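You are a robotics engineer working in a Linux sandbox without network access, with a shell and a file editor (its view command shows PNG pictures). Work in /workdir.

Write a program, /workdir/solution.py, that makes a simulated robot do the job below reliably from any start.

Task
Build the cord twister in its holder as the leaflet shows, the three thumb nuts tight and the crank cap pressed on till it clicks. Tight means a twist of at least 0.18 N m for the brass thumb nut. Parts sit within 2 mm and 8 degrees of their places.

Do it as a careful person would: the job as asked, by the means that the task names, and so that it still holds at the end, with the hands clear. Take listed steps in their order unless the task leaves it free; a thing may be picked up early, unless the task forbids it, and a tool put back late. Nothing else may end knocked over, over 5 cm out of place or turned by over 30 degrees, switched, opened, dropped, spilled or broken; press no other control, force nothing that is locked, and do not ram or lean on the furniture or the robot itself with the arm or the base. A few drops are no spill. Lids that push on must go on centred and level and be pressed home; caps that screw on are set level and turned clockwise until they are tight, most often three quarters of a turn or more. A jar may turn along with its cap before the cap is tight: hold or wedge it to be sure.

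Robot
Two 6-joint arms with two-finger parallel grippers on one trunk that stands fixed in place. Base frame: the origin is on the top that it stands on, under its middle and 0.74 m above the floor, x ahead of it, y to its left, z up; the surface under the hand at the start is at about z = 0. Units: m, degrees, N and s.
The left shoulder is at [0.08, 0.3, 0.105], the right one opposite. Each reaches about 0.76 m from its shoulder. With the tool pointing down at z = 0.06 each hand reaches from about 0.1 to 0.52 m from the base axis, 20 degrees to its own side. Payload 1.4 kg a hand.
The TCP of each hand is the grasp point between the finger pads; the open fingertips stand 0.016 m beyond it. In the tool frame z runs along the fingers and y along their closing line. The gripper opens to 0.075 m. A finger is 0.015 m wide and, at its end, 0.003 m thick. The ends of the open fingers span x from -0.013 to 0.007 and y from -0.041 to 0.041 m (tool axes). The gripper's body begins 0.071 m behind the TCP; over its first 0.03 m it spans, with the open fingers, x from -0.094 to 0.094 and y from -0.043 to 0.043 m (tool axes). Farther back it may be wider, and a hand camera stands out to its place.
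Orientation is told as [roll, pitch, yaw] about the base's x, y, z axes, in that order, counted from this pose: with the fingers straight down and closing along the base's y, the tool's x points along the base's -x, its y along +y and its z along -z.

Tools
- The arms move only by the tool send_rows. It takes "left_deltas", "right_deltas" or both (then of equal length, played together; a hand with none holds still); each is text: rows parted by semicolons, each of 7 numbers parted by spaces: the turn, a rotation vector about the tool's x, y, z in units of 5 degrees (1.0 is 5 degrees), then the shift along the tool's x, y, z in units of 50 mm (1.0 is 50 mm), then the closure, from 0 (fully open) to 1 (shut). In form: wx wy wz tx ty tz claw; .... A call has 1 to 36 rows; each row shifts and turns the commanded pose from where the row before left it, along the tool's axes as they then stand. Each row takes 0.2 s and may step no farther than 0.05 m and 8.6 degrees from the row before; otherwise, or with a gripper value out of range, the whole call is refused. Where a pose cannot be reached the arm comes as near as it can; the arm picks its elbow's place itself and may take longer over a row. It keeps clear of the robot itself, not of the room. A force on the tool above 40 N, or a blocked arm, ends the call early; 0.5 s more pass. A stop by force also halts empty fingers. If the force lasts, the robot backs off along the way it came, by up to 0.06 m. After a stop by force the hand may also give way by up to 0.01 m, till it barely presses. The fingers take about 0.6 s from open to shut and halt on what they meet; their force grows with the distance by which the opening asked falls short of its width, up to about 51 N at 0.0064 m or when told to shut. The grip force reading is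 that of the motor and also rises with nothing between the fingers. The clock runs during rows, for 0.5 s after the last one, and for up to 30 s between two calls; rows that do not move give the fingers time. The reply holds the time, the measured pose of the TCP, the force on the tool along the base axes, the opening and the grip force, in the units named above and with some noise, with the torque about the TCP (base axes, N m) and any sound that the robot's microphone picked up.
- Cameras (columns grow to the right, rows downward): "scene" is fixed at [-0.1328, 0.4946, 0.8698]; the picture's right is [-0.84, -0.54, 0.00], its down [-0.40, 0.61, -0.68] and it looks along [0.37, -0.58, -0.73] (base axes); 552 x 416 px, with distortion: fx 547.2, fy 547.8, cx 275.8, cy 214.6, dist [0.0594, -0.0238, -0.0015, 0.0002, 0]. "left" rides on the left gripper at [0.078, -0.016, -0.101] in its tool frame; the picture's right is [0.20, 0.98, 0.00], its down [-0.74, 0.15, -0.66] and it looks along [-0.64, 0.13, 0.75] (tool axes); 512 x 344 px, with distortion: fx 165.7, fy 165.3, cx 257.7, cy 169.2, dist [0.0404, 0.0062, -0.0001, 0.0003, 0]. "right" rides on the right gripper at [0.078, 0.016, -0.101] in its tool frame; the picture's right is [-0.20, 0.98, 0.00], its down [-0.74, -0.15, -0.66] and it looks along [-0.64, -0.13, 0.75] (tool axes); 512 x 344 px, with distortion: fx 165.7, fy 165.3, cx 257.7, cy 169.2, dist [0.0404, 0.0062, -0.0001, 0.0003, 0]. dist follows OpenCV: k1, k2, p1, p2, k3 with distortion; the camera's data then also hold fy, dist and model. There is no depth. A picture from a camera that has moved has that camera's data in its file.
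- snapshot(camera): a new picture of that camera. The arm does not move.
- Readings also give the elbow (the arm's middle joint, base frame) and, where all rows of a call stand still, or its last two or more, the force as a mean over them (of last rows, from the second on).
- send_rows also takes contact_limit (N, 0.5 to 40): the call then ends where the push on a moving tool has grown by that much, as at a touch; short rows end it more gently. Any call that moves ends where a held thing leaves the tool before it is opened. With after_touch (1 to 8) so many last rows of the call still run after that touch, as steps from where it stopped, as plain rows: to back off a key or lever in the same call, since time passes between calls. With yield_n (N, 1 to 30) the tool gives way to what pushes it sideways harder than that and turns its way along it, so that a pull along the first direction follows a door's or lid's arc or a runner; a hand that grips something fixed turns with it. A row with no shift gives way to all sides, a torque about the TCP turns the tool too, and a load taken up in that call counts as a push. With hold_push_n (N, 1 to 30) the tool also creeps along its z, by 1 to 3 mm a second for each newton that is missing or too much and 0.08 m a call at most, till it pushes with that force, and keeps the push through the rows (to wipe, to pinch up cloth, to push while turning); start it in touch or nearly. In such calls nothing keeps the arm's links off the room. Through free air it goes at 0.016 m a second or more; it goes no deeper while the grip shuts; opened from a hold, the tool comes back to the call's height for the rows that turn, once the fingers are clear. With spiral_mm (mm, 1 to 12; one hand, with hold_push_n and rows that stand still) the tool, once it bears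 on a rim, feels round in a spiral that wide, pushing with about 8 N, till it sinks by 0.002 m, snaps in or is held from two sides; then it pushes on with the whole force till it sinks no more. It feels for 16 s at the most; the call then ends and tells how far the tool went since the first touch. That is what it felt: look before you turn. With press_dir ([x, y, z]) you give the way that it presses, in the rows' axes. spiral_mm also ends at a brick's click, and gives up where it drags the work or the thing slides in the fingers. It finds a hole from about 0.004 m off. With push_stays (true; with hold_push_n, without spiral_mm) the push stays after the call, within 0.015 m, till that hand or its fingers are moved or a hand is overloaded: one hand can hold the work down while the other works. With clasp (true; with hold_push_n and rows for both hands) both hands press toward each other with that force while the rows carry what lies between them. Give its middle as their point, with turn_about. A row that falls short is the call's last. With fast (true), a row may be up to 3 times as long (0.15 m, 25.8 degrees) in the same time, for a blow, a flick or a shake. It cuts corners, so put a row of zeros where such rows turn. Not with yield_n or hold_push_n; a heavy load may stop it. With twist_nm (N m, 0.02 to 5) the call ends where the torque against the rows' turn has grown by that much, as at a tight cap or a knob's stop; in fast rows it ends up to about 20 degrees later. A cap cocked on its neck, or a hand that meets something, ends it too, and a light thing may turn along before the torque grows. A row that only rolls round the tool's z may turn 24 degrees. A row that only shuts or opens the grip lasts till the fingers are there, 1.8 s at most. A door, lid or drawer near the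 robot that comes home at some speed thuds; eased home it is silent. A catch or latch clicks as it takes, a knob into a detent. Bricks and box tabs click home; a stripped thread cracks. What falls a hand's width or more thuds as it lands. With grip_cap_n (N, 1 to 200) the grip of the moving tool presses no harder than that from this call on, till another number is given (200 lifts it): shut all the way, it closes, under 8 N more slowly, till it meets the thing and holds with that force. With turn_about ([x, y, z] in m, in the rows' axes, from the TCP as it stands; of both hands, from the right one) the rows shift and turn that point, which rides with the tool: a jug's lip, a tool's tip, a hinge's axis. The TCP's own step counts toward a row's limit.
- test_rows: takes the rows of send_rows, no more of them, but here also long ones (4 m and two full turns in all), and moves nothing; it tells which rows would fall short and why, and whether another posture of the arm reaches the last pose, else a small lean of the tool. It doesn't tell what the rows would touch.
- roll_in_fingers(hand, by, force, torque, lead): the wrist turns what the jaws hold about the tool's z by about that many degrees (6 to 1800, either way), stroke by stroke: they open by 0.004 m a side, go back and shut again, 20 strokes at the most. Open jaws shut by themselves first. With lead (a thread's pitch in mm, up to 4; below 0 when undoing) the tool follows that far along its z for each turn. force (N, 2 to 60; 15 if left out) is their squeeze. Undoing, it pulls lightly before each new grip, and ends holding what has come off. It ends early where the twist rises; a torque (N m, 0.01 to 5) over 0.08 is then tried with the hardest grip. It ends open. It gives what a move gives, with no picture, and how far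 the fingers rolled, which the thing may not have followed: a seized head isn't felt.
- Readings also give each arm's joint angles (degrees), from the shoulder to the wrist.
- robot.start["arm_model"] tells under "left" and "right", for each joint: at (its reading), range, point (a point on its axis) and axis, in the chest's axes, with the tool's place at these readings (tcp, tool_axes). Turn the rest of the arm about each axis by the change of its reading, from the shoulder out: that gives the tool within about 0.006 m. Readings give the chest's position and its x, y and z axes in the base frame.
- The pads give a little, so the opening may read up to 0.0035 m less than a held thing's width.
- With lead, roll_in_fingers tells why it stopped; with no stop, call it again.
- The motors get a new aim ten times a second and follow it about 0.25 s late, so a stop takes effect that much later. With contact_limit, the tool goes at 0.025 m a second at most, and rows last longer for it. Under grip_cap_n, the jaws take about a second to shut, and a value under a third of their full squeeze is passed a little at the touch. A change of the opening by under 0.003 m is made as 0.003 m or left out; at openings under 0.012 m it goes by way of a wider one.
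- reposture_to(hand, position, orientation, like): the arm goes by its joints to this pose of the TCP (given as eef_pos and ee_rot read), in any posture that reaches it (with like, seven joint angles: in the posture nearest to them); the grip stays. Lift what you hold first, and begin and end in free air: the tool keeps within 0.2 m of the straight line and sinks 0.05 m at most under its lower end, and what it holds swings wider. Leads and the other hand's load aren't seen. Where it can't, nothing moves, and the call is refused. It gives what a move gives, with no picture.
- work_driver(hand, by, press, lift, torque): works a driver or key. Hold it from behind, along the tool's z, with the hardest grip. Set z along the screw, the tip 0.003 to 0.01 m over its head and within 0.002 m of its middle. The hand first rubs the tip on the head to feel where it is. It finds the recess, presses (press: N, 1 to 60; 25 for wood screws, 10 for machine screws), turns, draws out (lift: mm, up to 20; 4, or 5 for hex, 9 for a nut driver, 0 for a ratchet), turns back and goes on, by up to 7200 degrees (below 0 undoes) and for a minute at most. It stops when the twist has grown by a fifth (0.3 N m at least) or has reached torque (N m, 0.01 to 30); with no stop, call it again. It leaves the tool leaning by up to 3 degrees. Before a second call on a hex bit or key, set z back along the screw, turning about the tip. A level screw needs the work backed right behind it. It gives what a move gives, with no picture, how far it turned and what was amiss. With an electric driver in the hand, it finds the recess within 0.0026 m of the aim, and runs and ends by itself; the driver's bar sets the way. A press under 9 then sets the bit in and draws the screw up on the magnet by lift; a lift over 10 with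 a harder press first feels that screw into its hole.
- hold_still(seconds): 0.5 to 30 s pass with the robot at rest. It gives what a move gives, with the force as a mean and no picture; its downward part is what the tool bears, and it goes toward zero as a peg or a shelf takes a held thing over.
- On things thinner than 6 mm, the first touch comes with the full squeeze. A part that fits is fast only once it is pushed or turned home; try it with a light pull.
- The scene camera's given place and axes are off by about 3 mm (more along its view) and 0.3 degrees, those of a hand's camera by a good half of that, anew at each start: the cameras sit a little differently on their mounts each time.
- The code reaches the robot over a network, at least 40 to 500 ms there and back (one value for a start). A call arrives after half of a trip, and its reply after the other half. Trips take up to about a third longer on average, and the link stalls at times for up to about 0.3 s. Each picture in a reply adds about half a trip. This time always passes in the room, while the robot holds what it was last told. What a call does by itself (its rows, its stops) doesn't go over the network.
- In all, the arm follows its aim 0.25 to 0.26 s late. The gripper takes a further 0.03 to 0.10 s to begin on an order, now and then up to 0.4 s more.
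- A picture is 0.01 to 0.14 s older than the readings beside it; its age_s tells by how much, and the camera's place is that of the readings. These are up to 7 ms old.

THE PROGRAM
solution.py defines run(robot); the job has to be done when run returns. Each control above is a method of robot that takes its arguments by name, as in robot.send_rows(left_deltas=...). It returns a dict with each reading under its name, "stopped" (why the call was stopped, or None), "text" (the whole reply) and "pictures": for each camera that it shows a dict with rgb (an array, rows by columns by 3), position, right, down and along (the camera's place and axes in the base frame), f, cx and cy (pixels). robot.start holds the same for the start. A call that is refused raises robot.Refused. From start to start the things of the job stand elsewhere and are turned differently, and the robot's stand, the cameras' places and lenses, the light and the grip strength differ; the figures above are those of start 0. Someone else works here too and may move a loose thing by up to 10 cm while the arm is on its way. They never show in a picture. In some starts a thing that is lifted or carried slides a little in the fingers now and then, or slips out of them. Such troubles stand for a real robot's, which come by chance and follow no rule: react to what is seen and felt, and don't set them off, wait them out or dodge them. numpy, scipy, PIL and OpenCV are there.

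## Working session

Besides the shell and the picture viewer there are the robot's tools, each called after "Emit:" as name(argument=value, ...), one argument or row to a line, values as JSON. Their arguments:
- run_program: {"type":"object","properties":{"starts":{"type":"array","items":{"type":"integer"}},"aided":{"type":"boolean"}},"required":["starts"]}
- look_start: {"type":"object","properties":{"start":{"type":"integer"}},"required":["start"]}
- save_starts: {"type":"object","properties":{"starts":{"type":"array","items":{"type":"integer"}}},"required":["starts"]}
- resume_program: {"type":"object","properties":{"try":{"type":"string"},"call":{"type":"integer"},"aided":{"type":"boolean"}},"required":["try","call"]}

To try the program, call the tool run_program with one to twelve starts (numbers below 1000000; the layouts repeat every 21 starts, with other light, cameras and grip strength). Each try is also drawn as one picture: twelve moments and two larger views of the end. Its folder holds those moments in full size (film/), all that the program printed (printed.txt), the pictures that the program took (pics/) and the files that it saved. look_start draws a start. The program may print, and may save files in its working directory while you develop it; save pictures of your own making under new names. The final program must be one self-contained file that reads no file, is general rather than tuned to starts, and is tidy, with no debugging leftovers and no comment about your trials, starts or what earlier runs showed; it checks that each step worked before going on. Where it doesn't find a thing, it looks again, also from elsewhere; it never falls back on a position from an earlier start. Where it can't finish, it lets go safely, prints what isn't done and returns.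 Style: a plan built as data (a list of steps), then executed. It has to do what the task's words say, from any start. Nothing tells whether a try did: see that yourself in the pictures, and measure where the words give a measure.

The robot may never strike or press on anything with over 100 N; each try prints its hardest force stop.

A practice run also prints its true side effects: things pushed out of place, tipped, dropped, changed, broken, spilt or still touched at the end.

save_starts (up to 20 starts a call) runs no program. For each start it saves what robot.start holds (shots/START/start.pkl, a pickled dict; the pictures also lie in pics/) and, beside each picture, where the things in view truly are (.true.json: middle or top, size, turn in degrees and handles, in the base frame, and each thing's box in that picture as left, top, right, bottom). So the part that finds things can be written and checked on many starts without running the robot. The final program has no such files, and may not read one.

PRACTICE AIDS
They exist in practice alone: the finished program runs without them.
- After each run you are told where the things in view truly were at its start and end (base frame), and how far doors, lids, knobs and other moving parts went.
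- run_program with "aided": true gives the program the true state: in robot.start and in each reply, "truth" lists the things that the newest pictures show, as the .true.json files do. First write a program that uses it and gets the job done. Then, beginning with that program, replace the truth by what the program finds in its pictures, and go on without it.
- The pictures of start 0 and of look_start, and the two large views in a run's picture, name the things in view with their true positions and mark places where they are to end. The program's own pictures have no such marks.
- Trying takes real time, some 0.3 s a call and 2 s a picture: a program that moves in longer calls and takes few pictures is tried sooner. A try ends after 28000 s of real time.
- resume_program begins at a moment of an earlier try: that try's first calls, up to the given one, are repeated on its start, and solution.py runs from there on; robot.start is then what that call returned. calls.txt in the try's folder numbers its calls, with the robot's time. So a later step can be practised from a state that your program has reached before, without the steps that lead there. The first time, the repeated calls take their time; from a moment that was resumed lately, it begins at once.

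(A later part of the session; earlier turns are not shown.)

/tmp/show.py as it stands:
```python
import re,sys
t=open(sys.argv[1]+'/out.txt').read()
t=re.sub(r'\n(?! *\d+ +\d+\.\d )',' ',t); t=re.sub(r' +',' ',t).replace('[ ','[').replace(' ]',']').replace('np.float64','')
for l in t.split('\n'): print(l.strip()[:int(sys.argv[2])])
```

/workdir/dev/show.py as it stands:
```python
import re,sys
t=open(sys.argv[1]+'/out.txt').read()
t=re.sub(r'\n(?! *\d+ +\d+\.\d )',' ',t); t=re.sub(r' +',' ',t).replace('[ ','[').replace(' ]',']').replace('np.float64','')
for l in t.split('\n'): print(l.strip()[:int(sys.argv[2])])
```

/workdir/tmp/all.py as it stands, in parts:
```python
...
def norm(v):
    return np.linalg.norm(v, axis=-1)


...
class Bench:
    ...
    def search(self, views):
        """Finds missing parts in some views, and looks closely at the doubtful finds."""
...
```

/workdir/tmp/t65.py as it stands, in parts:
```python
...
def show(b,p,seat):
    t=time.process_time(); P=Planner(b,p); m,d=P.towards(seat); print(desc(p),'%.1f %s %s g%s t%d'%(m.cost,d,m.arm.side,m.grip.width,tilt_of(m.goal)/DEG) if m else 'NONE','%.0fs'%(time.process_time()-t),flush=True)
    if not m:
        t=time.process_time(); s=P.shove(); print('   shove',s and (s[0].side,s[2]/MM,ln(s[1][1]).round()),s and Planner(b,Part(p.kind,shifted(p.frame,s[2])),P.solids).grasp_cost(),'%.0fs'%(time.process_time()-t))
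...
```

Emit:
run_program(
  starts=[65,66,56,73,57,60,62,58,61],
  aided=true,
)

```text
start 65: the program ran to its end; ended at 927 s after 528 calls; force stops 2, the hardest at 51 N; side effects: tw crank is still touched; tw cap is still touched; picture: runs/043_start65/film.png
truly, at the start (base frame, m): brass bush middle [0.32, 0.146, 0.012], turned -113.0 degrees; pinion spindle middle [0.448, 0.11, 0.018], turned 29.0 degrees; spacer middle [0.476, -0.025, 0.014], turned -23.0 degrees; brass bush middle [0.199, 0.054, 0.008], turned -68.0 degrees; pinion spindle middle [0.152, 0.237, 0.014], turned -67.0 degrees; spacer middle [0.313, -0.284, 0.022], turned 8.0 degrees; brass bush middle [0.099, 0.155, 0.008], turned 28.0 degrees; pinion spindle middle [0.187, 0.14, 0.01], turned -103.0 degrees; spacer middle [0.176, -0.072, 0.014], turned -165.0 degrees; drive gear middle [0.506, 0.25, 0.04], turned -95.0 degrees; gear cover middle [0.443, -0.25, 0.018], turned -90.0 degrees; twister crank middle [0.504, -0.114, 0.02], turned 99.0 degrees; brass thumb nut middle [0.121, -0.048, 0.007], turned -10.0 degrees; brass thumb nut middle [0.172, -0.198, 0.007], turned -43.0 degrees; brass thumb nut middle [0.307, -0.161, 0.009], turned 93.0 degrees; crank cap middle [0.329, -0.235, 0.015], turned 168.0 degrees
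truly, at the end (base frame, m): brass bush middle [0.32, 0.146, 0.012], turned -113.0 degrees; pinion spindle middle [0.448, 0.11, 0.018], turned 29.0 degrees; spacer middle [0.139, -0.199, 0.027], turned 39.0 degrees; brass bush middle [0.199, 0.054, 0.008], turned -68.0 degrees; pinion spindle middle [0.152, 0.237, 0.014], turned -67.0 degrees; spacer middle [0.199, -0.133, 0.031], turned -120.0 degrees; spacer middle [0.111, -0.114, 0.025], turned -27.0 degrees; drive gear middle [0.148, -0.149, 0.046], turned -169.0 degrees; gear cover middle [0.148, -0.149, 0.051], turned 108.0 degrees; twister crank middle [0.123, -0.154, 0.083], turned -167.0 degrees; brass thumb nut middle [0.121, -0.048, 0.007], turned -10.0 degrees; brass thumb nut middle [0.069, -0.15, 0.007], turned 41.0 degrees; brass thumb nut middle [0.137, -0.199, 0.052], turned 119.0 degrees; crank cap middle [0.145, -0.149, 0.084], turned -54.0 degrees; twister paddle middle [0.179, -0.139, 0.035], turned 108.0 degrees; die bridge middle [0.368, 0.382, 0.022], turned 0.0 degrees
FAILED at crank cap

start 66: the program ran to its end; ended at 932 s after 486 calls; force stops 0; side effects: none; picture: runs/043_start66/film.png
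truly, at the start (base frame, m): brass bush middle [0.126, -0.086, 0.008], turned 40.0 degrees; pinion spindle middle [0.487, -0.18, 0.014], turned -87.0 degrees; spacer middle [0.455, -0.265, 0.007], turned -87.0 degrees; brass bush middle [0.421, -0.059, 0.012], turned -96.0 degrees; pinion spindle middle [0.174, 0.07, 0.01], turned -147.0 degrees; spacer middle [0.196, -0.142, 0.014], turned 57.0 degrees; brass bush middle [0.203, -0.225, 0.008], turned -111.0 degrees; pinion spindle middle [0.162, -0.404, 0.01], turned 83.0 degrees; spacer middle [0.233, -0.397, 0.022], turned -64.0 degrees; drive gear middle [0.389, 0.051, 0.04], turned 117.0 degrees; gear cover middle [0.416, -0.557, 0.015], turned -1.0 degrees; twister crank middle [0.16, -0.278, 0.02], turned -79.0 degrees; brass thumb nut middle [0.49, -0.314, 0.007], turned 107.0 degrees; brass thumb nut middle [0.499, -0.239, 0.007], turned 7.0 degrees; brass thumb nut middle [0.221, -0.469, 0.011], turned 41.0 degrees; crank cap middle [0.083, -0.519, 0.007], turned 163.0 degrees
truly, at the end (base frame, m): brass bush middle [0.126, -0.086, 0.008], turned 40.0 degrees; pinion spindle middle [0.487, -0.18, 0.014], turned -87.0 degrees; brass bush middle [0.421, -0.059, 0.012], turned -96.0 degrees; pinion spindle middle [0.174, 0.07, 0.01], turned -147.0 degrees; brass bush middle [0.203, -0.225, 0.008], turned -111.0 degrees; spacer middle [0.374, -0.301, 0.073], turned -117.0 degrees; gear cover middle [0.348, -0.256, 0.096], turned 150.0 degrees; twister crank middle [0.347, -0.28, 0.129], turned -93.0 degrees; brass thumb nut middle [0.489, -0.315, 0.007], turned 108.0 degrees; brass thumb nut middle [0.375, -0.211, 0.099], turned -1.0 degrees; crank cap middle [0.348, -0.256, 0.13], turned -145.0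 degrees; cover board middle [0.371, -0.45, 0.01], turned -90.0 degrees; twister paddle middle [0.317, -0.255, 0.078], turned -91.0 degrees; flat box lid flap middle [0.29, -0.664, 0.002], turned to 0.0 degrees (shut 90.0, open 0.0); flat box left lid wing middle [0.186, -0.749, 0.002], turned to 0.0 degrees (shut 90.0, open 0.0); flat box lid middle [0.29, -0.751, 0.002], turned to 0.0 degrees (shut 90.0, open 0.0)
truly, parts that move: flat box left lid wing turns from 90 (shut) to 0 (open) degrees: 0 at the start, 0 to 0 on the way, 0 at the end; flat box lid flap turns from 90 (shut) to 0 (open) degrees: 0 at the start, 0 to 0 on the way, 0 at the end; flat box lid turns from 90 (shut) to 0 (open) degrees: 0 at the start, 0 to 0 on the way, 0 at the end
ok

start 56: the program ran to its end; ended at 1137 s after 456 calls; force stops 0; side effects: none; picture: runs/043_start56/film.png
truly, at the start (base frame, m): brass bush middle [0.216, 0.278, 0.008], turned 81.0 degrees; spacer middle [0.325, -0.256, 0.022], turned -144.0 degrees; pinion spindle middle [0.112, -0.1, 0.014], turned 96.0 degrees; spacer middle [0.499, -0.055, 0.014], turned -20.0 degrees; brass bush middle [0.16, 0.071, 0.008], turned 148.0 degrees; pinion spindle middle [0.323, 0.241, 0.014], turned -20.0 degrees; spacer middle [0.455, -0.072, 0.014], turned 82.0 degrees; drive gear middle [0.424, 0.172, 0.044], turned -95.0 degrees; gear cover middle [0.399, -0.35, 0.016], turned 95.0 degrees; twister crank middle [0.214, 0.001, 0.028], turned -121.0 degrees; brass thumb nut middle [0.213, -0.163, 0.007], turned 25.0 degrees; brass thumb nut middle [0.133, -0.17, 0.007], turned -18.0 degrees; brass thumb nut middle [0.481, -0.134, 0.007], turned 22.0 degrees; crank cap middle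 [0.5, -0.012, 0.007], turned 128.0 degrees; braiding die middle [0.424, 0.326, 0.02], turned -90.0 degrees; black thumb nut middle [0.338, 0.326, 0.015], turned -90.0 degrees
truly, at the end (base frame, m): brass bush middle [0.216, 0.278, 0.008], turned 81.0 degrees; pinion spindle middle [0.217, 0.132, 0.016], turned -124.0 degrees; brass bush middle [0.53, 0.207, 0.008], turned 161.0 degrees; pinion spindle middle [0.112, -0.1, 0.014], turned 96.0 degrees; spacer middle [0.373, -0.01, 0.073], turned 12.0 degrees; brass bush middle [0.16, 0.071, 0.008], turned 148.0 degrees; spacer middle [0.374, -0.099, 0.073], turned 67.0 degrees; drive gear middle [0.347, -0.055, 0.091], turned 69.0 degrees; gear cover middle [0.347, -0.055, 0.096], turned 151.0 degrees; twister crank middle [0.214, 0.001, 0.028], turned -121.0 degrees; brass thumb nut middle [0.213, -0.163, 0.007], turned 25.0 degrees; brass thumb nut middle [0.133, -0.17, 0.007], turned -18.0 degrees; brass thumb nut middle [0.373, -0.009, 0.099], turned 99.0 degrees; crank cap middle [0.5, -0.012, 0.007], turned 128.0 degrees; twister paddle middle [0.316, -0.055, 0.078], turned -90.0 degrees; spindle board middle [0.36, 0.14, 0.022], turned -90.0 degrees
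truly, parts that move: flat box lid flap turns from 90 (shut) to 0 (open) degrees: 0 at the start, 0 to 0 on the way, 0 at the end; flat box lid turns from 90 (shut) to 0 (open) degrees: 0 at the start, 0 to 0 on the way, 0 at the end; flat box left lid wing turns from 90 (shut) to 0 (open) degrees: 0 at the start, 0 to 0 on the way, 0 at the end; flat box right back ear turns from 90 (shut) to 0 (open) degrees: 0 at the start, 0 to 0 on the way, 0 at the end; flat box right lid wing turns from 90 (shut) to 0 (open) degrees: 0 at the start, 0 to 0 on the way, 0 at the end
FAILED at thumb nut 1 tight

start 73: the program ran to its end; ended at 1031 s after 467 calls; force stops 0; side effects: none; picture: runs/043_start73/film.png
truly, at the start (base frame, m): brass bush middle [0.17, 0.019, 0.008], turned 55.0 degrees; pinion spindle middle [0.145, 0.095, 0.014], turned 78.0 degrees; spacer middle [0.495, -0.165, 0.014], turned -95.0 degrees; brass bush middle [0.157, 0.178, 0.008], turned -13.0 degrees; pinion spindle middle [0.45, -0.06, 0.014], turned -92.0 degrees; spacer middle [0.164, -0.183, 0.014], turned 143.0 degrees; brass bush middle [0.317, 0.069, 0.012], turned 105.0 degrees; pinion spindle middle [0.381, 0.116, 0.035], turned 145.0 degrees; spacer middle [0.106, -0.161, 0.014], turned -67.0 degrees; drive gear middle [0.464, 0.1, 0.044], turned -170.0 degrees; gear cover middle [0.434, -0.348, 0.018], turned -84.0 degrees; twister crank middle [0.274, -0.349, 0.028], turned 38.0 degrees; brass thumb nut middle [0.433, -0.17, 0.017], turned 88.0 degrees; brass thumb nut middle [0.264, -0.113, 0.017], turned 174.0 degrees; brass thumb nut middle [0.245, -0.279, 0.011], turned 115.0 degrees; crank cap middle [0.293, -0.472, 0.007], turned -134.0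 degrees
truly, at the end (base frame, m): brass bush middle [0.17, 0.019, 0.008], turned 55.0 degrees; pinion spindle middle [0.145, 0.095, 0.014], turned 78.0 degrees; spacer middle [0.374, -0.111, 0.073], turned 74.0 degrees; pinion spindle middle [0.45, -0.06, 0.014], turned -92.0 degrees; brass bush middle [0.317, 0.069, 0.012], turned 105.0 degrees; pinion spindle middle [0.381, 0.116, 0.035], turned 145.0 degrees; spacer middle [0.295, -0.155, 0.073], turned -156.0 degrees; drive gear middle [0.464, 0.1, 0.044], turned -170.0 degrees; gear cover middle [0.348, -0.156, 0.096], turned -90.0 degrees; twister crank middle [0.274, -0.349, 0.028], turned 38.0 degrees; brass thumb nut middle [0.296, -0.155, 0.099], turned 3.0 degrees; brass thumb nut middle [0.373, -0.201, 0.099], turned -109.0 degrees; brass thumb nut middle [0.374, -0.111, 0.099], turned 74.0 degrees; crank cap middle [0.293, -0.472, 0.007], turned -134.0 degrees; flat box lid flap middle [0.29, -0.564, 0.002], turned to 0.0 degrees (shut 90.0, open 0.0); cover board middle [0.362, -0.355, 0.01], turned -84.0 degrees
truly, parts that move: flat box lid flap turns from 90 (shut) to 0 (open) degrees: 0 at the start, 0 to 0 on the way, 0 at the end
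ok

start 57: the program ran to its end; ended at 544 s after 583 calls; force stops 0; side effects: none; picture: runs/043_start57/film.png
truly, at the start (base frame, m): brass bush middle [0.141, -0.123, 0.008], turned -92.0 degrees; pinion spindle middle [0.121, 0.02, 0.014], turned 88.0 degrees; spacer middle [0.44, -0.261, 0.014], turned 150.0 degrees; brass bush middle [0.484, -0.157, 0.008], turned 106.0 degrees; pinion spindle middle [0.477, -0.024, 0.018], turned -31.0 degrees; spacer middle [0.145, -0.322, 0.014], turned 60.0 degrees; brass bush middle [0.289, 0.142, 0.008], turned 30.0 degrees; pinion spindle middle [0.109, -0.179, 0.01], turned 121.0 degrees; spacer middle [0.247, -0.349, 0.022], turned -137.0 degrees; drive gear middle [0.413, -0.045, 0.04], turned -99.0 degrees; gear cover middle [0.438, -0.445, 0.016], turned -7.0 degrees; twister crank middle [0.27, -0.471, 0.02], turned 149.0 degrees; brass thumb nut middle [0.497, -0.235, 0.007], turned -111.0 degrees; brass thumb nut middle [0.118, -0.366, 0.007], turned -176.0 degrees; brass thumb nut middle [0.321, -0.168, 0.017], turned 24.0 degrees; crank cap middle [0.182, -0.164, 0.007], turned 106.0 degrees
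truly, at the end (base frame, m): brass bush middle [0.141, -0.123, 0.008], turned -92.0 degrees; pinion spindle middle [0.121, 0.02, 0.014], turned 88.0 degrees; spacer middle [0.295, -0.155, 0.073], turned -90.0 degrees; brass bush middle [0.484, -0.157, 0.008], turned 106.0 degrees; pinion spindle middle [0.477, -0.024, 0.018], turned -31.0 degrees; spacer middle [0.373, -0.109, 0.073], turned -88.0 degrees; brass bush middle [0.289, 0.142, 0.008], turned 30.0 degrees; pinion spindle middle [0.109, -0.179, 0.01], turned 121.0 degrees; spacer middle [0.374, -0.199, 0.073], turned -121.0 degrees; drive gear middle [0.413, -0.045, 0.04], turned -99.0 degrees; gear cover middle [0.438, -0.445, 0.016], turned -7.0 degrees; twister crank middle [0.27, -0.471, 0.02], turned 149.0 degrees; brass thumb nut middle [0.497, -0.235, 0.007], turned -111.0 degrees; brass thumb nut middle [0.118, -0.366, 0.007], turned -176.0 degrees; brass thumb nut middle [0.321, -0.168, 0.017], turned 24.0 degrees; crank cap middle [0.182, -0.164, 0.007], turned 106.0 degrees
truly, parts that move: flat box lid flap turns from 90 (shut) to 0 (open) degrees: 0 at the start, 0 to 0 on the way, 0 at the end; flat box left lid wing turns from 90 (shut) to 0 (open) degrees: 0 at the start, 0 to 0 on the way, 0 at the end
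ok

start 60: the program ran to its end; ended at 868 s after 387 calls; force stops 0; side effects: none; picture: runs/043_start60/film.png
truly, at the start (base frame, m): brass bush middle [0.163, 0.114, 0.008], turned -5.0 degrees; pinion spindle middle [0.47, 0.27, 0.01], turned -85.0 degrees; brass bush middle [0.173, -0.106, 0.008], turned -103.0 degrees; pinion spindle middle [0.319, 0.061, 0.012], turned 28.0 degrees; spacer middle [0.197, -0.357, 0.014], turned 132.0 degrees; brass bush middle [0.142, -0.211, 0.008], turned 31.0 degrees; pinion spindle middle [0.14, -0.04, 0.01], turned 106.0 degrees; spacer middle [0.237, -0.261, 0.022], turned 91.0 degrees; drive gear middle [0.522, 0.243, 0.04], turned 51.0 degrees; gear cover middle [0.443, -0.25, 0.018], turned -90.0 degrees; twister crank middle [0.149, -0.288, 0.02], turned -90.0 degrees; brass thumb nut middle [0.494, -0.08, 0.007], turned 82.0 degrees; brass thumb nut middle [0.232, -0.16, 0.009], turned -44.0 degrees; crank cap middle [0.394, -0.35, 0.007], turned 25.0 degrees; braiding die middle [0.424, 0.326, 0.02], turned -90.0 degrees; black thumb nut middle [0.338, 0.326, 0.015], turned -90.0 degrees
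truly, at the end (base frame, m): brass bush middle [0.163, 0.114, 0.008], turned -5.0 degrees; pinion spindle middle [0.47, 0.27, 0.01], turned -85.0 degrees; spacer middle [0.138, 0.032, 0.014], turned -149.0 degrees; brass bush middle [0.173, -0.106, 0.008], turned -103.0 degrees; pinion spindle middle [0.132, 0.169, 0.01], turned 159.0 degrees; spacer middle [0.197, -0.357, 0.014], turned 132.0 degrees; brass bush middle [0.142, -0.211, 0.008], turned 31.0 degrees; pinion spindle middle [0.14, -0.04, 0.01], turned 106.0 degrees; spacer middle [0.237, -0.261, 0.022], turned 91.0 degrees; drive gear middle [0.522, 0.243, 0.04], turned 51.0 degrees; gear cover middle [0.443, -0.25, 0.018], turned -90.0 degrees; twister crank middle [0.149, -0.288, 0.02], turned -90.0 degrees; brass thumb nut middle [0.334, -0.044, 0.017], turned 31.0 degrees; brass thumb nut middle [0.494, -0.08, 0.007], turned 82.0 degrees; brass thumb nut middle [0.232, -0.16, 0.009], turned -44.0 degrees; twister paddle middle [0.313, -0.054, 0.084], turned -89.0 degrees
truly, parts that move: flat box lid flap turns from 90 (shut) to 0 (open) degrees: 0 at the start, 0 to 0 on the way, 0 at the end; flat box lid turns from 90 (shut) to 0 (open) degrees: 0 at the start, 0 to 0 on the way, 0 at the end; flat box left lid wing turns from 90 (shut) to 0 (open) degrees: 0 at the start, 0 to 0 on the way, 0 at the end; flat box left back ear turns from 90 (shut) to 0 (open) degrees: 0 at the start, 0 to 0 on the way, 0 at the end; flat box right back ear turns from 90 (shut) to 0 (open) degrees: 0 at the start, 0 to 0 on the way, 0 at the end; flat box right lid wing turns from 90 (shut) to 0 (open) degrees: 0 at the start, 0 to 0 on the way, 0 at the end
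FAILED at paddle in its holder

start 62: the program ran to its end; ended at 797 s after 352 calls; force stops 0; side effects: none; picture: runs/043_start62/film.png
truly, at the start (base frame, m): brass bush middle [0.075, 0.112, 0.008], turned -98.0 degrees; pinion spindle middle [0.333, 0.103, 0.035], turned -51.0 degrees; brass bush middle [0.501, -0.076, 0.008], turned 129.0 degrees; pinion spindle middle [0.184, 0.165, 0.014], turned 174.0 degrees; spacer middle [0.146, -0.078, 0.014], turned 68.0 degrees; pinion spindle middle [0.487, 0.079, 0.018], turned -91.0 degrees; spacer middle [0.323, -0.362, 0.014], turned -11.0 degrees; drive gear middle [0.442, 0.212, 0.044], turned -60.0 degrees; gear cover middle [0.426, -0.227, 0.018], turned -91.0 degrees; twister crank middle [0.141, -0.004, 0.02], turned 128.0 degrees; brass thumb nut middle [0.329, 0.014, 0.017], turned -170.0 degrees; brass thumb nut middle [0.246, -0.151, 0.015], turned 76.0 degrees; brass thumb nut middle [0.273, -0.244, 0.015], turned -61.0 degrees; braiding die middle [0.424, 0.326, 0.02], turned -90.0 degrees; black thumb nut middle [0.338, 0.326, 0.015], turned -90.0 degrees; bridge board middle [0.368, 0.355, 0.009], turned -90.0 degrees
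truly, at the end (base frame, m): brass bush middle [0.33, -0.086, 0.059], turned -51.0 degrees; spacer middle [0.181, 0.111, 0.014], turned -131.0 degrees; brass bush middle [0.384, -0.055, 0.059], turned 93.0 degrees; pinion spindle middle [0.184, 0.165, 0.014], turned 174.0 degrees; spacer middle [0.146, -0.078, 0.014], turned 68.0 degrees; brass bush middle [0.329, -0.024, 0.059], turned 44.0 degrees; pinion spindle middle [0.487, 0.079, 0.018], turned -91.0 degrees; spacer middle [0.323, -0.362, 0.014], turned -11.0 degrees; gear cover middle [0.426, -0.227, 0.018], turned -91.0 degrees; twister crank middle [0.141, -0.004, 0.02], turned 128.0 degrees; brass thumb nut middle [0.246, -0.151, 0.015], turned 76.0 degrees; brass thumb nut middle [0.273, -0.244, 0.015], turned -61.0 degrees; flat box lid flap middle [0.29, -0.464, 0.002], turned to 0.0 degrees (shut 90.0, open 0.0); flat box left lid wing middle [0.186, -0.549, 0.002], turned to 0.0 degrees (shut 90.0, open 0.0); flat box lid middle [0.29, -0.551, 0.002], turned to 0.0 degrees (shut 90.0, open 0.0); black thumb nut middle [0.268, 0.326, 0.015], turned -90.0 degrees
truly, parts that move: flat box lid flap turns from 90 (shut) to 0 (open) degrees: 0 at the start, 0 to 0 on the way, 0 at the end; flat box left lid wing turns from 90 (shut) to 0 (open) degrees: 0 at the start, 0 to 0 on the way, 0 at the end; flat box lid turns from 90 (shut) to 0 (open) degrees: 0 at the start, 0 to 0 on the way, 0 at the end; flat box left back ear turns from 90 (shut) to 0 (open) degrees: 0 at the start, 0 to 0 on the way, 0 at the end; flat box right lid wing turns from 90 (shut) to 0 (open) degrees: 0 at the start, 0 to 0 on the way, 0 at the end; flat box right back ear turns from 90 (shut) to 0 (open) degrees: 0 at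 the start, 0 to 0 on the way, 0 at the end
ok

start 58: the program ran to its end; ended at 576 s after 233 calls; force stops 0; side effects: tw paddle is still touched; picture: runs/043_start58/film.png
truly, at the start (base frame, m): brass bush middle [0.182, 0.169, 0.008], turned 14.0 degrees; pinion spindle middle [0.137, 0.118, 0.014], turned 174.0 degrees; spacer middle [0.505, -0.128, 0.014], turned -36.0 degrees; brass bush middle [0.148, -0.158, 0.008], turned -179.0 degrees; pinion spindle middle [0.421, 0.125, 0.018], turned -12.0 degrees; spacer middle [0.121, -0.195, 0.014], turned 169.0 degrees; brass bush middle [0.463, -0.074, 0.008], turned -53.0 degrees; pinion spindle middle [0.31, 0.113, 0.018], turned 65.0 degrees; spacer middle [0.194, -0.337, 0.014], turned 153.0 degrees; drive gear middle [0.206, 0.075, 0.04], turned -103.0 degrees; gear cover middle [0.443, -0.35, 0.018], turned -90.0 degrees; twister crank middle [0.369, -0.467, 0.02], turned -14.0 degrees; brass thumb nut middle [0.497, -0.17, 0.007], turned 23.0 degrees; brass thumb nut middle [0.196, -0.078, 0.007], turned -106.0 degrees; brass thumb nut middle [0.165, -0.118, 0.007], turned 18.0 degrees; die bridge middle [0.368, 0.282, 0.022], turned 0.0 degrees
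truly, at the end (base frame, m): spacer middle [0.505, -0.128, 0.014], turned -36.0 degrees; brass bush middle [0.148, -0.158, 0.008], turned -179.0 degrees; pinion spindle middle [0.421, 0.125, 0.018], turned -12.0 degrees; spacer middle [0.121, -0.195, 0.014], turned 169.0 degrees; brass bush middle [0.463, -0.074, 0.008], turned -53.0 degrees; pinion spindle middle [0.31, 0.113, 0.018], turned 65.0 degrees; spacer middle [0.194, -0.337, 0.014], turned 153.0 degrees; drive gear middle [0.206, 0.075, 0.04], turned -103.0 degrees; gear cover middle [0.443, -0.35, 0.018], turned -90.0 degrees; twister crank middle [0.369, -0.467, 0.02], turned -14.0 degrees; brass thumb nut middle [0.497, -0.17, 0.007], turned 23.0 degrees; brass thumb nut middle [0.196, -0.078, 0.007], turned -106.0 degrees; brass thumb nut middle [0.165, -0.118, 0.007], turned 18.0 degrees; crank cap middle [0.365, 0.013, 0.051], turned 2.0 degrees; twister paddle middle [0.308, -0.157, 0.088], turned -90.0 degrees; spindle board middle [0.361, 0.04, 0.022], turned -90.0 degrees
truly, parts that move: flat box lid flap turns from 90 (shut) to 0 (open) degrees: 0 at the start, 0 to 0 on the way, 0 at the end; flat box left lid wing turns from 90 (shut) to 0 (open) degrees: 0 at the start, 0 to 0 on the way, 0 at the end
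FAILED at paddle in its holder

start 61: the program ran to its end; ended at 402 s after 162 calls; force stops 0; side effects: tw paddle is still touched; picture: runs/043_start61/film.png
truly, at the start (base frame, m): brass bush middle [0.152, 0.048, 0.008], turned -47.0 degrees; pinion spindle middle [0.165, -0.098, 0.014], turned -107.0 degrees; spacer middle [0.233, -0.329, 0.022], turned 9.0 degrees; brass bush middle [0.104, -0.046, 0.008], turned 153.0 degrees; pinion spindle middle [0.173, 0.181, 0.01], turned -65.0 degrees; brass bush middle [0.537, 0.136, 0.008], turned 117.0 degrees; pinion spindle middle [0.436, 0.102, 0.018], turned 65.0 degrees; spacer middle [0.49, -0.216, 0.014], turned 124.0 degrees; drive gear middle [0.452, -0.005, 0.044], turned -94.0 degrees; gear cover middle [0.443, -0.35, 0.018], turned -90.0 degrees; twister crank middle [0.109, -0.159, 0.02], turned 161.0 degrees; brass thumb nut middle [0.483, -0.141, 0.007], turned 42.0 degrees; brass thumb nut middle [0.191, -0.2, 0.007], turned 1.0 degrees; die bridge middle [0.368, 0.282, 0.022], turned 0.0 degrees; bridge board middle [0.368, 0.255, 0.009], turned -90.0 degrees; braiding die middle [0.424, 0.226, 0.02], turned -90.0 degrees
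truly, at the end (base frame, m): brass bush middle [0.152, 0.048, 0.008], turned -47.0 degrees; pinion spindle middle [0.165, -0.098, 0.014], turned -107.0 degrees; spacer middle [0.233, -0.329, 0.022], turned 9.0 degrees; brass bush middle [0.104, -0.046, 0.008], turned 153.0 degrees; pinion spindle middle [0.173, 0.181, 0.01], turned -65.0 degrees; spacer middle [0.573, -0.428, 0.014], turned -155.0 degrees; brass bush middle [0.537, 0.136, 0.008], turned 117.0 degrees; pinion spindle middle [0.436, 0.102, 0.018], turned 65.0 degrees; spacer middle [0.49, -0.216, 0.014], turned 124.0 degrees; drive gear middle [0.452, -0.005, 0.044], turned -94.0 degrees; gear cover middle [0.443, -0.35, 0.018], turned -90.0 degrees; twister crank middle [0.109, -0.159, 0.02], turned 161.0 degrees; brass thumb nut middle [0.198, -0.271, 0.007], turned 164.0 degrees; brass thumb nut middle [0.483, -0.141, 0.007], turned 42.0 degrees; brass thumb nut middle [0.191, -0.2, 0.007], turned 1.0 degrees; crank cap middle [0.36, 0.011, 0.051], turned 48.0 degrees
truly, parts that move: flat box lid flap turns from 90 (shut) to 0 (open) degrees: 0 at the start, 0 to 0 on the way, 0 at the end; flat box left lid wing turns from 90 (shut) to 0 (open) degrees: 0 at the start, 0 to 0 on the way, 0 at the end; flat box lid turns from 90 (shut) to 0 (open) degrees: 0 at the start, 0 to 0 on the way, 0 at the end; flat box right lid wing turns from 90 (shut) to 0 (open) degrees: 0 at the start, 0 to 0 on the way, 0 at the end
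FAILED at paddle in its holder
```

```bash
cd /workdir; python dev/show.py runs/043_start66 220 | grep -v "  miss \|open_end\| search 3 " | cut -c1-220 | tail -n 48
```

```text
381 698.4 regrip -209.7 [0.4 -0.5 -1.9] tw 0.06 op25.4
382 705.0 regrip -209.3 [0.6 1.4 -1.3] tw 0.03 op25.2
383 711.6 regrip -209.7 [0.3 0.7 -1.4] tw 0.02 op24.8
384 718.3 regrip -209.5 [0.5 0.7 -1.4] tw 0.04 op24.8
385 724.9 regrip -209.6 [0.3 0.5 0.] tw -0.06 op24.6
386 731.5 regrip -209.6 [0.3 0.6 -0.3] tw -0.04 op24.6
387 738.1 regrip -209.3 [0.3 0.5 -0.5] tw 0.02 op24.6
388 744.7 regrip -209.5 [0.4 0.7 -1.] tw 0.02 op24.8
389 751.4 regrip -209.4 [0.6 0.8 -1.1] tw 0.05 op24.8
390 758.0 regrip -209.4 [1. -0. -0.7] tw 0.07 op24.8
391 764.4 regrip -209.4 [0.6 0.6 -0.8] tw 0.08 op25.0
397 773.8 tighten True free0.02 -19 [0.16, 0.23, 0.35, 0.32, 0.4]
401 777.0 confirm ov0.90 T[-1. 1. 0.] t0
401 777.0 STEP s23 crank cpu135
405 787.6 inspect crank[-184 -46 26] t0 s0.60 -> crank[-183 -47 26] t0 s0.71 T[0.9 -0.5 -0.3] t0 3s
405 787.6 PLAN NONE crank[-183 -47 26] t0 s0.71 direct 0s
405 787.6 SHOVE crank[-183 -47 26] t0 s0.71 ('right', array([-1.7, 50. , 0.])) 4s
419 830.8 inspect crank[-184 3 26] t0 s0.47 -> crank[-180 3 26] t0 s0.65 T[0.2 0.2 -0.2] t0 8s
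419 830.8 PLAN crank[-180 3 26] t0 s0.65 right c0.6 g18 o32 [-12. 0. 23.] leans 7 7 to [0 0 110] t0 direct 0s
428 848.4 grasp ov0.65 open16.8 f60 [-0.7 0.1 0.1]
429 849.8 HOME h429
431 853.5 measure [-0.8 0.6 0.4 -0. -1. -1.3] sd [0.3 0.4 0.5] off [0.4 1.3 0.1] T[0.2 0.1 -0.5] t0 0s
433 855.0 miss [-0.7 0.6 27.4] T[0.5 1.2 -0.8] t1
435 856.2 miss [0.5 0.7 26.6] T[0.6 0.4 -0.6] t1
437 858.9 miss [1.5 0.3 20.9] T[0.6 0.9 -0.3] t1
439 861.9 miss [-0.3 -0.9 15.6] T[-0. 0.8 -0.6] t2
442 865.2 miss [0.1 0.1 12.1] T[0.4 1.7 -1.2] t2
443 867.4 sweep 0 -20 -19.3 [-0.6 0.9 12.1] tw 0.04 op16.8
444 869.4 sweep -20 -40 -39.2 [0.4 0.4 12.1] tw 0.05 op16.8
445 871.4 sweep -40 -60 -59.3 [0.3 0.6 11.7] tw 0.01 op16.8
446 873.4 sweep -60 -80 -79.2 [1. 0.6 6.9] tw 0.05 op16.8
447 878.0 sweep -80 0 0.0 [0.1 0.6 5.] tw -0.02 op16.8
449 880.0 miss [0.1 0.8 0.] T[0.3 1.3 -0.4] t1
453 883.7 confirm ov0.71 T[1. 2.6 0.8] t4
453 883.7 STEP s24 crank cap cpu153
457 895.6 inspect cap[-266 -264 6] t0 s0.85 -> cap[-266 -265 6] t0 s0.90 T[-0.8 -0.9 -0.8] t0 2s
457 895.6 PLAN cap[-266 -265 6] t0 s0.90 right c0.1 g16 o30 [2. -0. 21.] leans 7 7 to [0 0 122] t0 direct 0s
466 906.6 grasp ov0.84 open14.8 f60 [0.2 0.1 -0.]
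467 908.2 HOME h467
469 912.3 measure [-0.3 0.1 -0.1 -0. -0.2 0.] sd [0.8 0.7 1.] off [-0. 0.3 0.7] T[-0.3 0.6 -0.1] t1 0s
471 913.7 miss [0.6 1.4 16.8] T[-0.4 0.4 -1.1] t1
473 914.9 miss [1. 1.3 14.5] T[-0.1 0.3 -0.3] t1
475 917.5 miss [-0.6 -0.9 3.4] T[0.5 0.1 -0.4] t1
478 920.8 miss [-0. 1. 1.8] T[-0. 3. -1.] t0
480 924.1 ! send_rows {} None ['heard: snap']
485 929.7 confirm ov0.78 T[-0. 1. -1.9] t1
485 929.7 STEP s25 hands clear cpu156
486 932.2 END True cpu156 rss291
```

```bash
cd /workdir; python dev/show.py runs/043_start65 240 | grep -v "open_end\| search 3 " | awk '/STEP s23/{p=1} p' | cut -c1-240 | grep -v " miss " | head -50
```

```text
309 557.8 STEP s23 crank cpu83
309 557.8 PLAN crank[153 -36 26] t0 s0.65 right c0.5 g18 o32 [-10. 0. 24.] leans 15 14 to [0 0 110] t0 direct 0s
317 570.7 grasp ov0.61 open17.2 f54 [-1.5 -1.2 0.2]
318 572.2 HOME h318
320 578.7 measure [-1.2 0.3 0.4 -0.1 -0.5 -0.1] sd [0.2 0.4 0.3] off [-0.5 -0.9 0.3] T[-1.4 0.2 -0.7] t1 0s
330 589.4 sweep 0 -20 -19.9 [0.8 -0.5 12.2] tw -0.02 op17.2
331 591.4 sweep -20 -40 -39.9 [0.4 -0. 7.2] tw 0.04 op17.2
332 593.4 sweep -40 -60 -59.9 [-0.1 -0.1 7.2] tw 0.05 op17.2
333 595.4 sweep -60 -80 -79.7 [-0.1 -0.6 7.2] tw 0.05 op17.2
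334 597.4 sweep -80 -100 -100.0 [-0.2 -0. 6.9] tw 0.08 op17.2
335 603.2 sweep -100 0 -0.1 [1.2 -0.1 7.5] tw -0.08 op17.2
341 609.1 confirm ov0.71 T[-1. 1.6 0.8] t4
341 609.1 STEP s24 crank cap cpu85
345 617.9 inspect cap[-20 -179 16] t22 s0.55 -> cap[-20 -180 14] t0 s0.74 T[-1.2 0.2 -0.8] t0 1s
345 617.9 PLAN cap[-20 -180 14] t0 s0.74 right c0.4 g16 o30 [-3. -0. 21.] leans 14 14 to [0 0 122] t0 direct 0s
354 627.8 grasp ov0.86 open14.6 f54 [-0.4 -0.9 -0.]
355 629.2 HOME h355
357 635.6 measure [-1.5 0.1 0.8 0. -15.5 0.] sd [1.3 0.9 4.8] off [-1.6 -0.6 0.3] T[-0.8 -0.3 -3.3] t1 0s
374 664.4 measure [-0.3 0.2 -0.1 0. 1.5 0.] sd [0.3 0.6 1.8] off [-1. 0.4 -0.3] T[1.8 -1.6 -3.4] t15 0s
391 692.3 measure [-0.2 0. -0.1 -0. 0.4 -0.] sd [0.4 0.5 1.8] off [-0.3 -0.6 0.1] T[2.9 -1.6 -3.2] t13 0s
405 712.0 TROUBLE crank cap: the cap did not click
408 723.6 measure [-0.7 0.1 -0.5 -0. -0.1 -0.] sd [0.4 0.5 1.8] off [0.7 -0.9 0.3] T[3.9 0.6 -3.5] t12 0s
413 729.4 ! send_rows {} None ["right hand out of reach, approached as far as the arm can: row 2 (row 2: the arm would meet the robot's body; short by 0.004 m and 0.0 degrees)"]
413 729.4 TROUBLE crank cap: the right arm was out of reach
419 738.3 inspect cap[-167 -68 6] t0 s0.47 -> cap[-162 -69 6] t0 s0.95 T[1.5 0.1 -0.9] t0 1s
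419 738.3 PLAN cap[-162 -69 6] t0 s0.95 right c0.4 g16 o30 [-3. -0. 21.] leans 15 14 to [0 0 122] t0 direct 0s
426 747.9 grasp ov0.77 open14.8 f54 [-0.6 -1.8 -0.]
427 749.5 HOME h427
429 752.5 measure [1.6 0.2 3.2 0. -12.7 0.] sd [1. 0.8 4.5] off [-0.1 -0.5 0.2] T[3.8 -2.4 -3.6] t0 0s
487 845.2 measure [-2.3 0.6 -1.1 -0. 0.4 -0.] sd [0.3 0.5 1.7] off [-0.8 0.4 0.1] T[1.5 -2. -2.9] t13 0s
502 872.5 ! send_rows {} None ['heard: snap']
504 873.5 measure [-0.9 0.1 -0.7 -0. -1.2 -0.] sd [0.4 0.5 1.8] off [-0. 0.4 -1.6] T[0.3 0. -3.5] t3 0s
518 894.1 TROUBLE crank cap: the cap did not click
522 910.6 measure [-2.3 -0.2 -5.5 -0. -4.6 -0.] sd [0.7 0.7 4.6] off [-0.1 0.8 0.6] T[0.5 0.8 -2.4] t6 0s
524 916.4 ! send_rows {} stopped in row 4 (right hand): the arm was blocked (hand on something outside); the commanded pose is now the measured one ['stops so far: 1', 'stopped in row 4 (right hand): the arm was blocked (hand on something o
524 916.4 TROUBLE crank cap: the right arm was stopped in row 4 (right hand): the arm was blocked (hand on something outside)
525 923.2 ! send_rows {} stopped in row 29 (right hand): the force on the tool passed its limit at 46 N (the readings are from after the stop); the commanded pose is now the measured one ['stops so far: 2, the hardest at 46 N', 'stopped in 
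525 923.2 TROUBLE crank cap: the right arm was stopped in row 29 (right hand): the force on the tool passed its limit at 46 N (the readings are from after the stop)
526 924.9 ! send_rows {} stopped in row 5 (right hand): the force on the tool passed its limit at 51 N (the readings are from after the stop); the commanded pose is now the measured one ['stops so far: 3, the hardest at 51 N', 'stopped in r
526 924.9 TROUBLE crank cap: the right arm was stopped in row 5 (right hand): the force on the tool passed its limit at 51 N (the readings are from after the stop)
527 925.9 ! send_rows {} None ['right hand out of reach, approached as far as the arm can: row 1 (row 1: joint 4 at its end (1 is at the shoulder); short by 0.009 m and 7.0 degrees)', 'stops so far: 3, the hardest at 51 N']
527 925.9 TROUBLE crank cap: the right arm was out of reach
528 926.9 ! send_rows {} None ['right hand out of reach, approached as far as the arm can: row 1 (row 1: joint 4 at its end (1 is at the shoulder); short by 0.024 m and 8.0 degrees)', 'stops so far: 3, the hardest at 51 N']
528 926.9 TROUBLE crank cap: the right arm was out of reach
528 926.9 FAILED it went wrong too often
528 926.9 END False cpu98 rss206
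```

```bash
cd /workdir; python dev/show.py runs/043_start65 200 | awk '$1>=357 && $1<=374 || $1>=487 && $1<=520' | cut -c1-150 | head -40; python - <<'E'
import re,glob,subprocess,numpy as np
R={}
for run in sorted(glob.glob('runs/04[013]_*')):
    t=subprocess.run(['python','dev/show.py',run,'300'],capture_output=True,text=True).stdout; kind=None; first=False
    for l in t.split('\n'):
        m=re.search(r'PLAN (\w+)\[.* t(\d+) (direct|relay)',l)
        if m: kind,gt=m.group(1),int(m.group(2))
        if 'STEP s2' in l and 'lift' in l: kind='paddle'; gt=0
        if ' grasp ' in l: first=True
        m=re.search(r'measure \[(.*?)\] sd \[(.*?)\] off .* T\[(.*?)\] t(\d+)',l)
        if m and first:
            first=False; d=[float(x) for x in m.group(1).split()]; e=[float(x) for x in m.group(3).split()]; tt=abs(int(m.group(4))-gt)
            R.setdefault(kind,[]).append((run[-2:],l.split()[0],d[0],d[2],d[4],tt,round(np.linalg.norm(e),1)))
for k,v in R.items():
    print(k,len(v),'med err',np.median([x[-1] for x in v]),*['%s@%s dx%.1f dz%.1f sw%.0f true%d e%.1f'%x for x in v if abs(x[4])>4.5 or 4<x[5]<176 or abs(x[2])>2.5 or abs(x[3])>2.5 or x[6]>3],sep=' | ')
E
```

```text
357 635.6 measure [-1.5 0.1 0.8 0. -15.5 0.] sd [1.3 0.9 4.8] off [-1.6 -0.6 0.3] T[-0.8 -0.3 -3.3] t1 0s
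359 637.5 miss [1.5 1.3 15.9] T[0.6 -0.7 -2.9] t15
361 638.7 miss [0.8 0.2 11.4] T[-0.1 -0.8 -3.5] t15
363 641.3 miss [-1.7 0.2 5.3] T[0.5 -0.8 -2.5] t15
366 644.4 miss [0.4 -0.2 0.6] T[0.5 -1.2 -3.3] t16
374 664.4 measure [-0.3 0.2 -0.1 0. 1.5 0.] sd [0.3 0.6 1.8] off [-1. 0.4 -0.3] T[1.8 -1.6 -3.4] t15 0s
487 845.2 measure [-2.3 0.6 -1.1 -0. 0.4 -0.] sd [0.3 0.5 1.7] off [-0.8 0.4 0.1] T[1.5 -2. -2.9] t13 0s
489 846.6 miss [-2. -1.6 18.4] T[2. -2.4 -3.4] t13
491 848.0 miss [0.1 0.3 17.5] T[2.2 -1.6 -3.3] t13
493 850.6 miss [-0.6 -1. 2.4] T[1.5 -1.9 -3.5] t12
496 853.8 miss [0.3 -0.4 -0.2] T[1.3 -1.4 -3.1] t13
502 872.5 ! send_rows {} None ['heard: snap']
504 873.5 measure [-0.9 0.1 -0.7 -0. -1.2 -0.] sd [0.4 0.5 1.8] off [-0. 0.4 -1.6] T[0.3 0. -3.5] t3 0s
506 875.1 miss [-6.6 1.2 11.9] T[-0.3 2.3 -3.] t3
508 876.5 miss [-6.6 1.1 13.9] T[-1.2 1.2 -2.9] t3
510 879.2 miss [-1.9 1.7 6.] T[-1.5 4.7 -4.8] t2
513 882.6 miss [1.3 -0.9 3.2] T[0.7 2. -4.6] t2
518 894.1 TROUBLE crank cap: the cap did not click
drive | 5 | med err | 2.7 | 66@108 dx0.4 dz-0.0 sw-1 true0 e3.6
spacer | 27 | med err | 1.2 | 62@140 dx-0.5 dz-0.9 sw-0 true1 e3.1 | 66@162 dx-3.3 dz3.2 sw-30 true0 e6.4 | 73@107 dx-2.0 dz1.4 sw-25 true1 e5.4 | 73@191 dx-2.1 dz2.3 sw-29 true2 e6.2
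cover | 5 | med err | 1.1
nut | 13 | med err | 1.3 | 65@260 dx-0.9 dz1.2 sw-6 true3 e0.8 | 73@320 dx2.2 dz-1.8 sw-1 true2 e3.1
pinion | 14 | med err | 1.6 | 47@536 dx1.0 dz0.0 sw0 true5 e1.6 | 60@146 dx-1.5 dz4.8 sw-9 true1 e1.3 | 60@185 dx2.5 dz-0.6 sw1 true89 e1.5 | 60@217 dx2.0 dz-0.4 sw1 true89 e1.3 | 60@248 dx2.5 dz-0.2 sw2 true89 e1.8 | 60@281 dx0.9 dz-1.3 sw1 true89 e1.3 | 60@312 dx2.1 dz-0.4 sw2 true89 e1.2 | 60@342 dx1.0 dz-1.1 sw0 true89 e2.0 | 60@372 dx1.4 dz-0.1 sw1 true89 e1.8
bush | 20 | med err | 1.3 | 32@1010 dx1.2 dz2.8 sw-1 true90 e4.1 | 47@357 dx-6.2 dz4.2 sw-20 true0 e7.2 | 47@419 dx-0.4 dz0.1 sw-2 true6 e1.4
cap | 6 | med err | 1.7999999999999998 | 65@357 dx-1.5 dz0.8 sw-16 true1 e3.4 | 65@429 dx1.6 dz3.2 sw-13 true0 e5.8
crank | 2 | med err | 1.05
```

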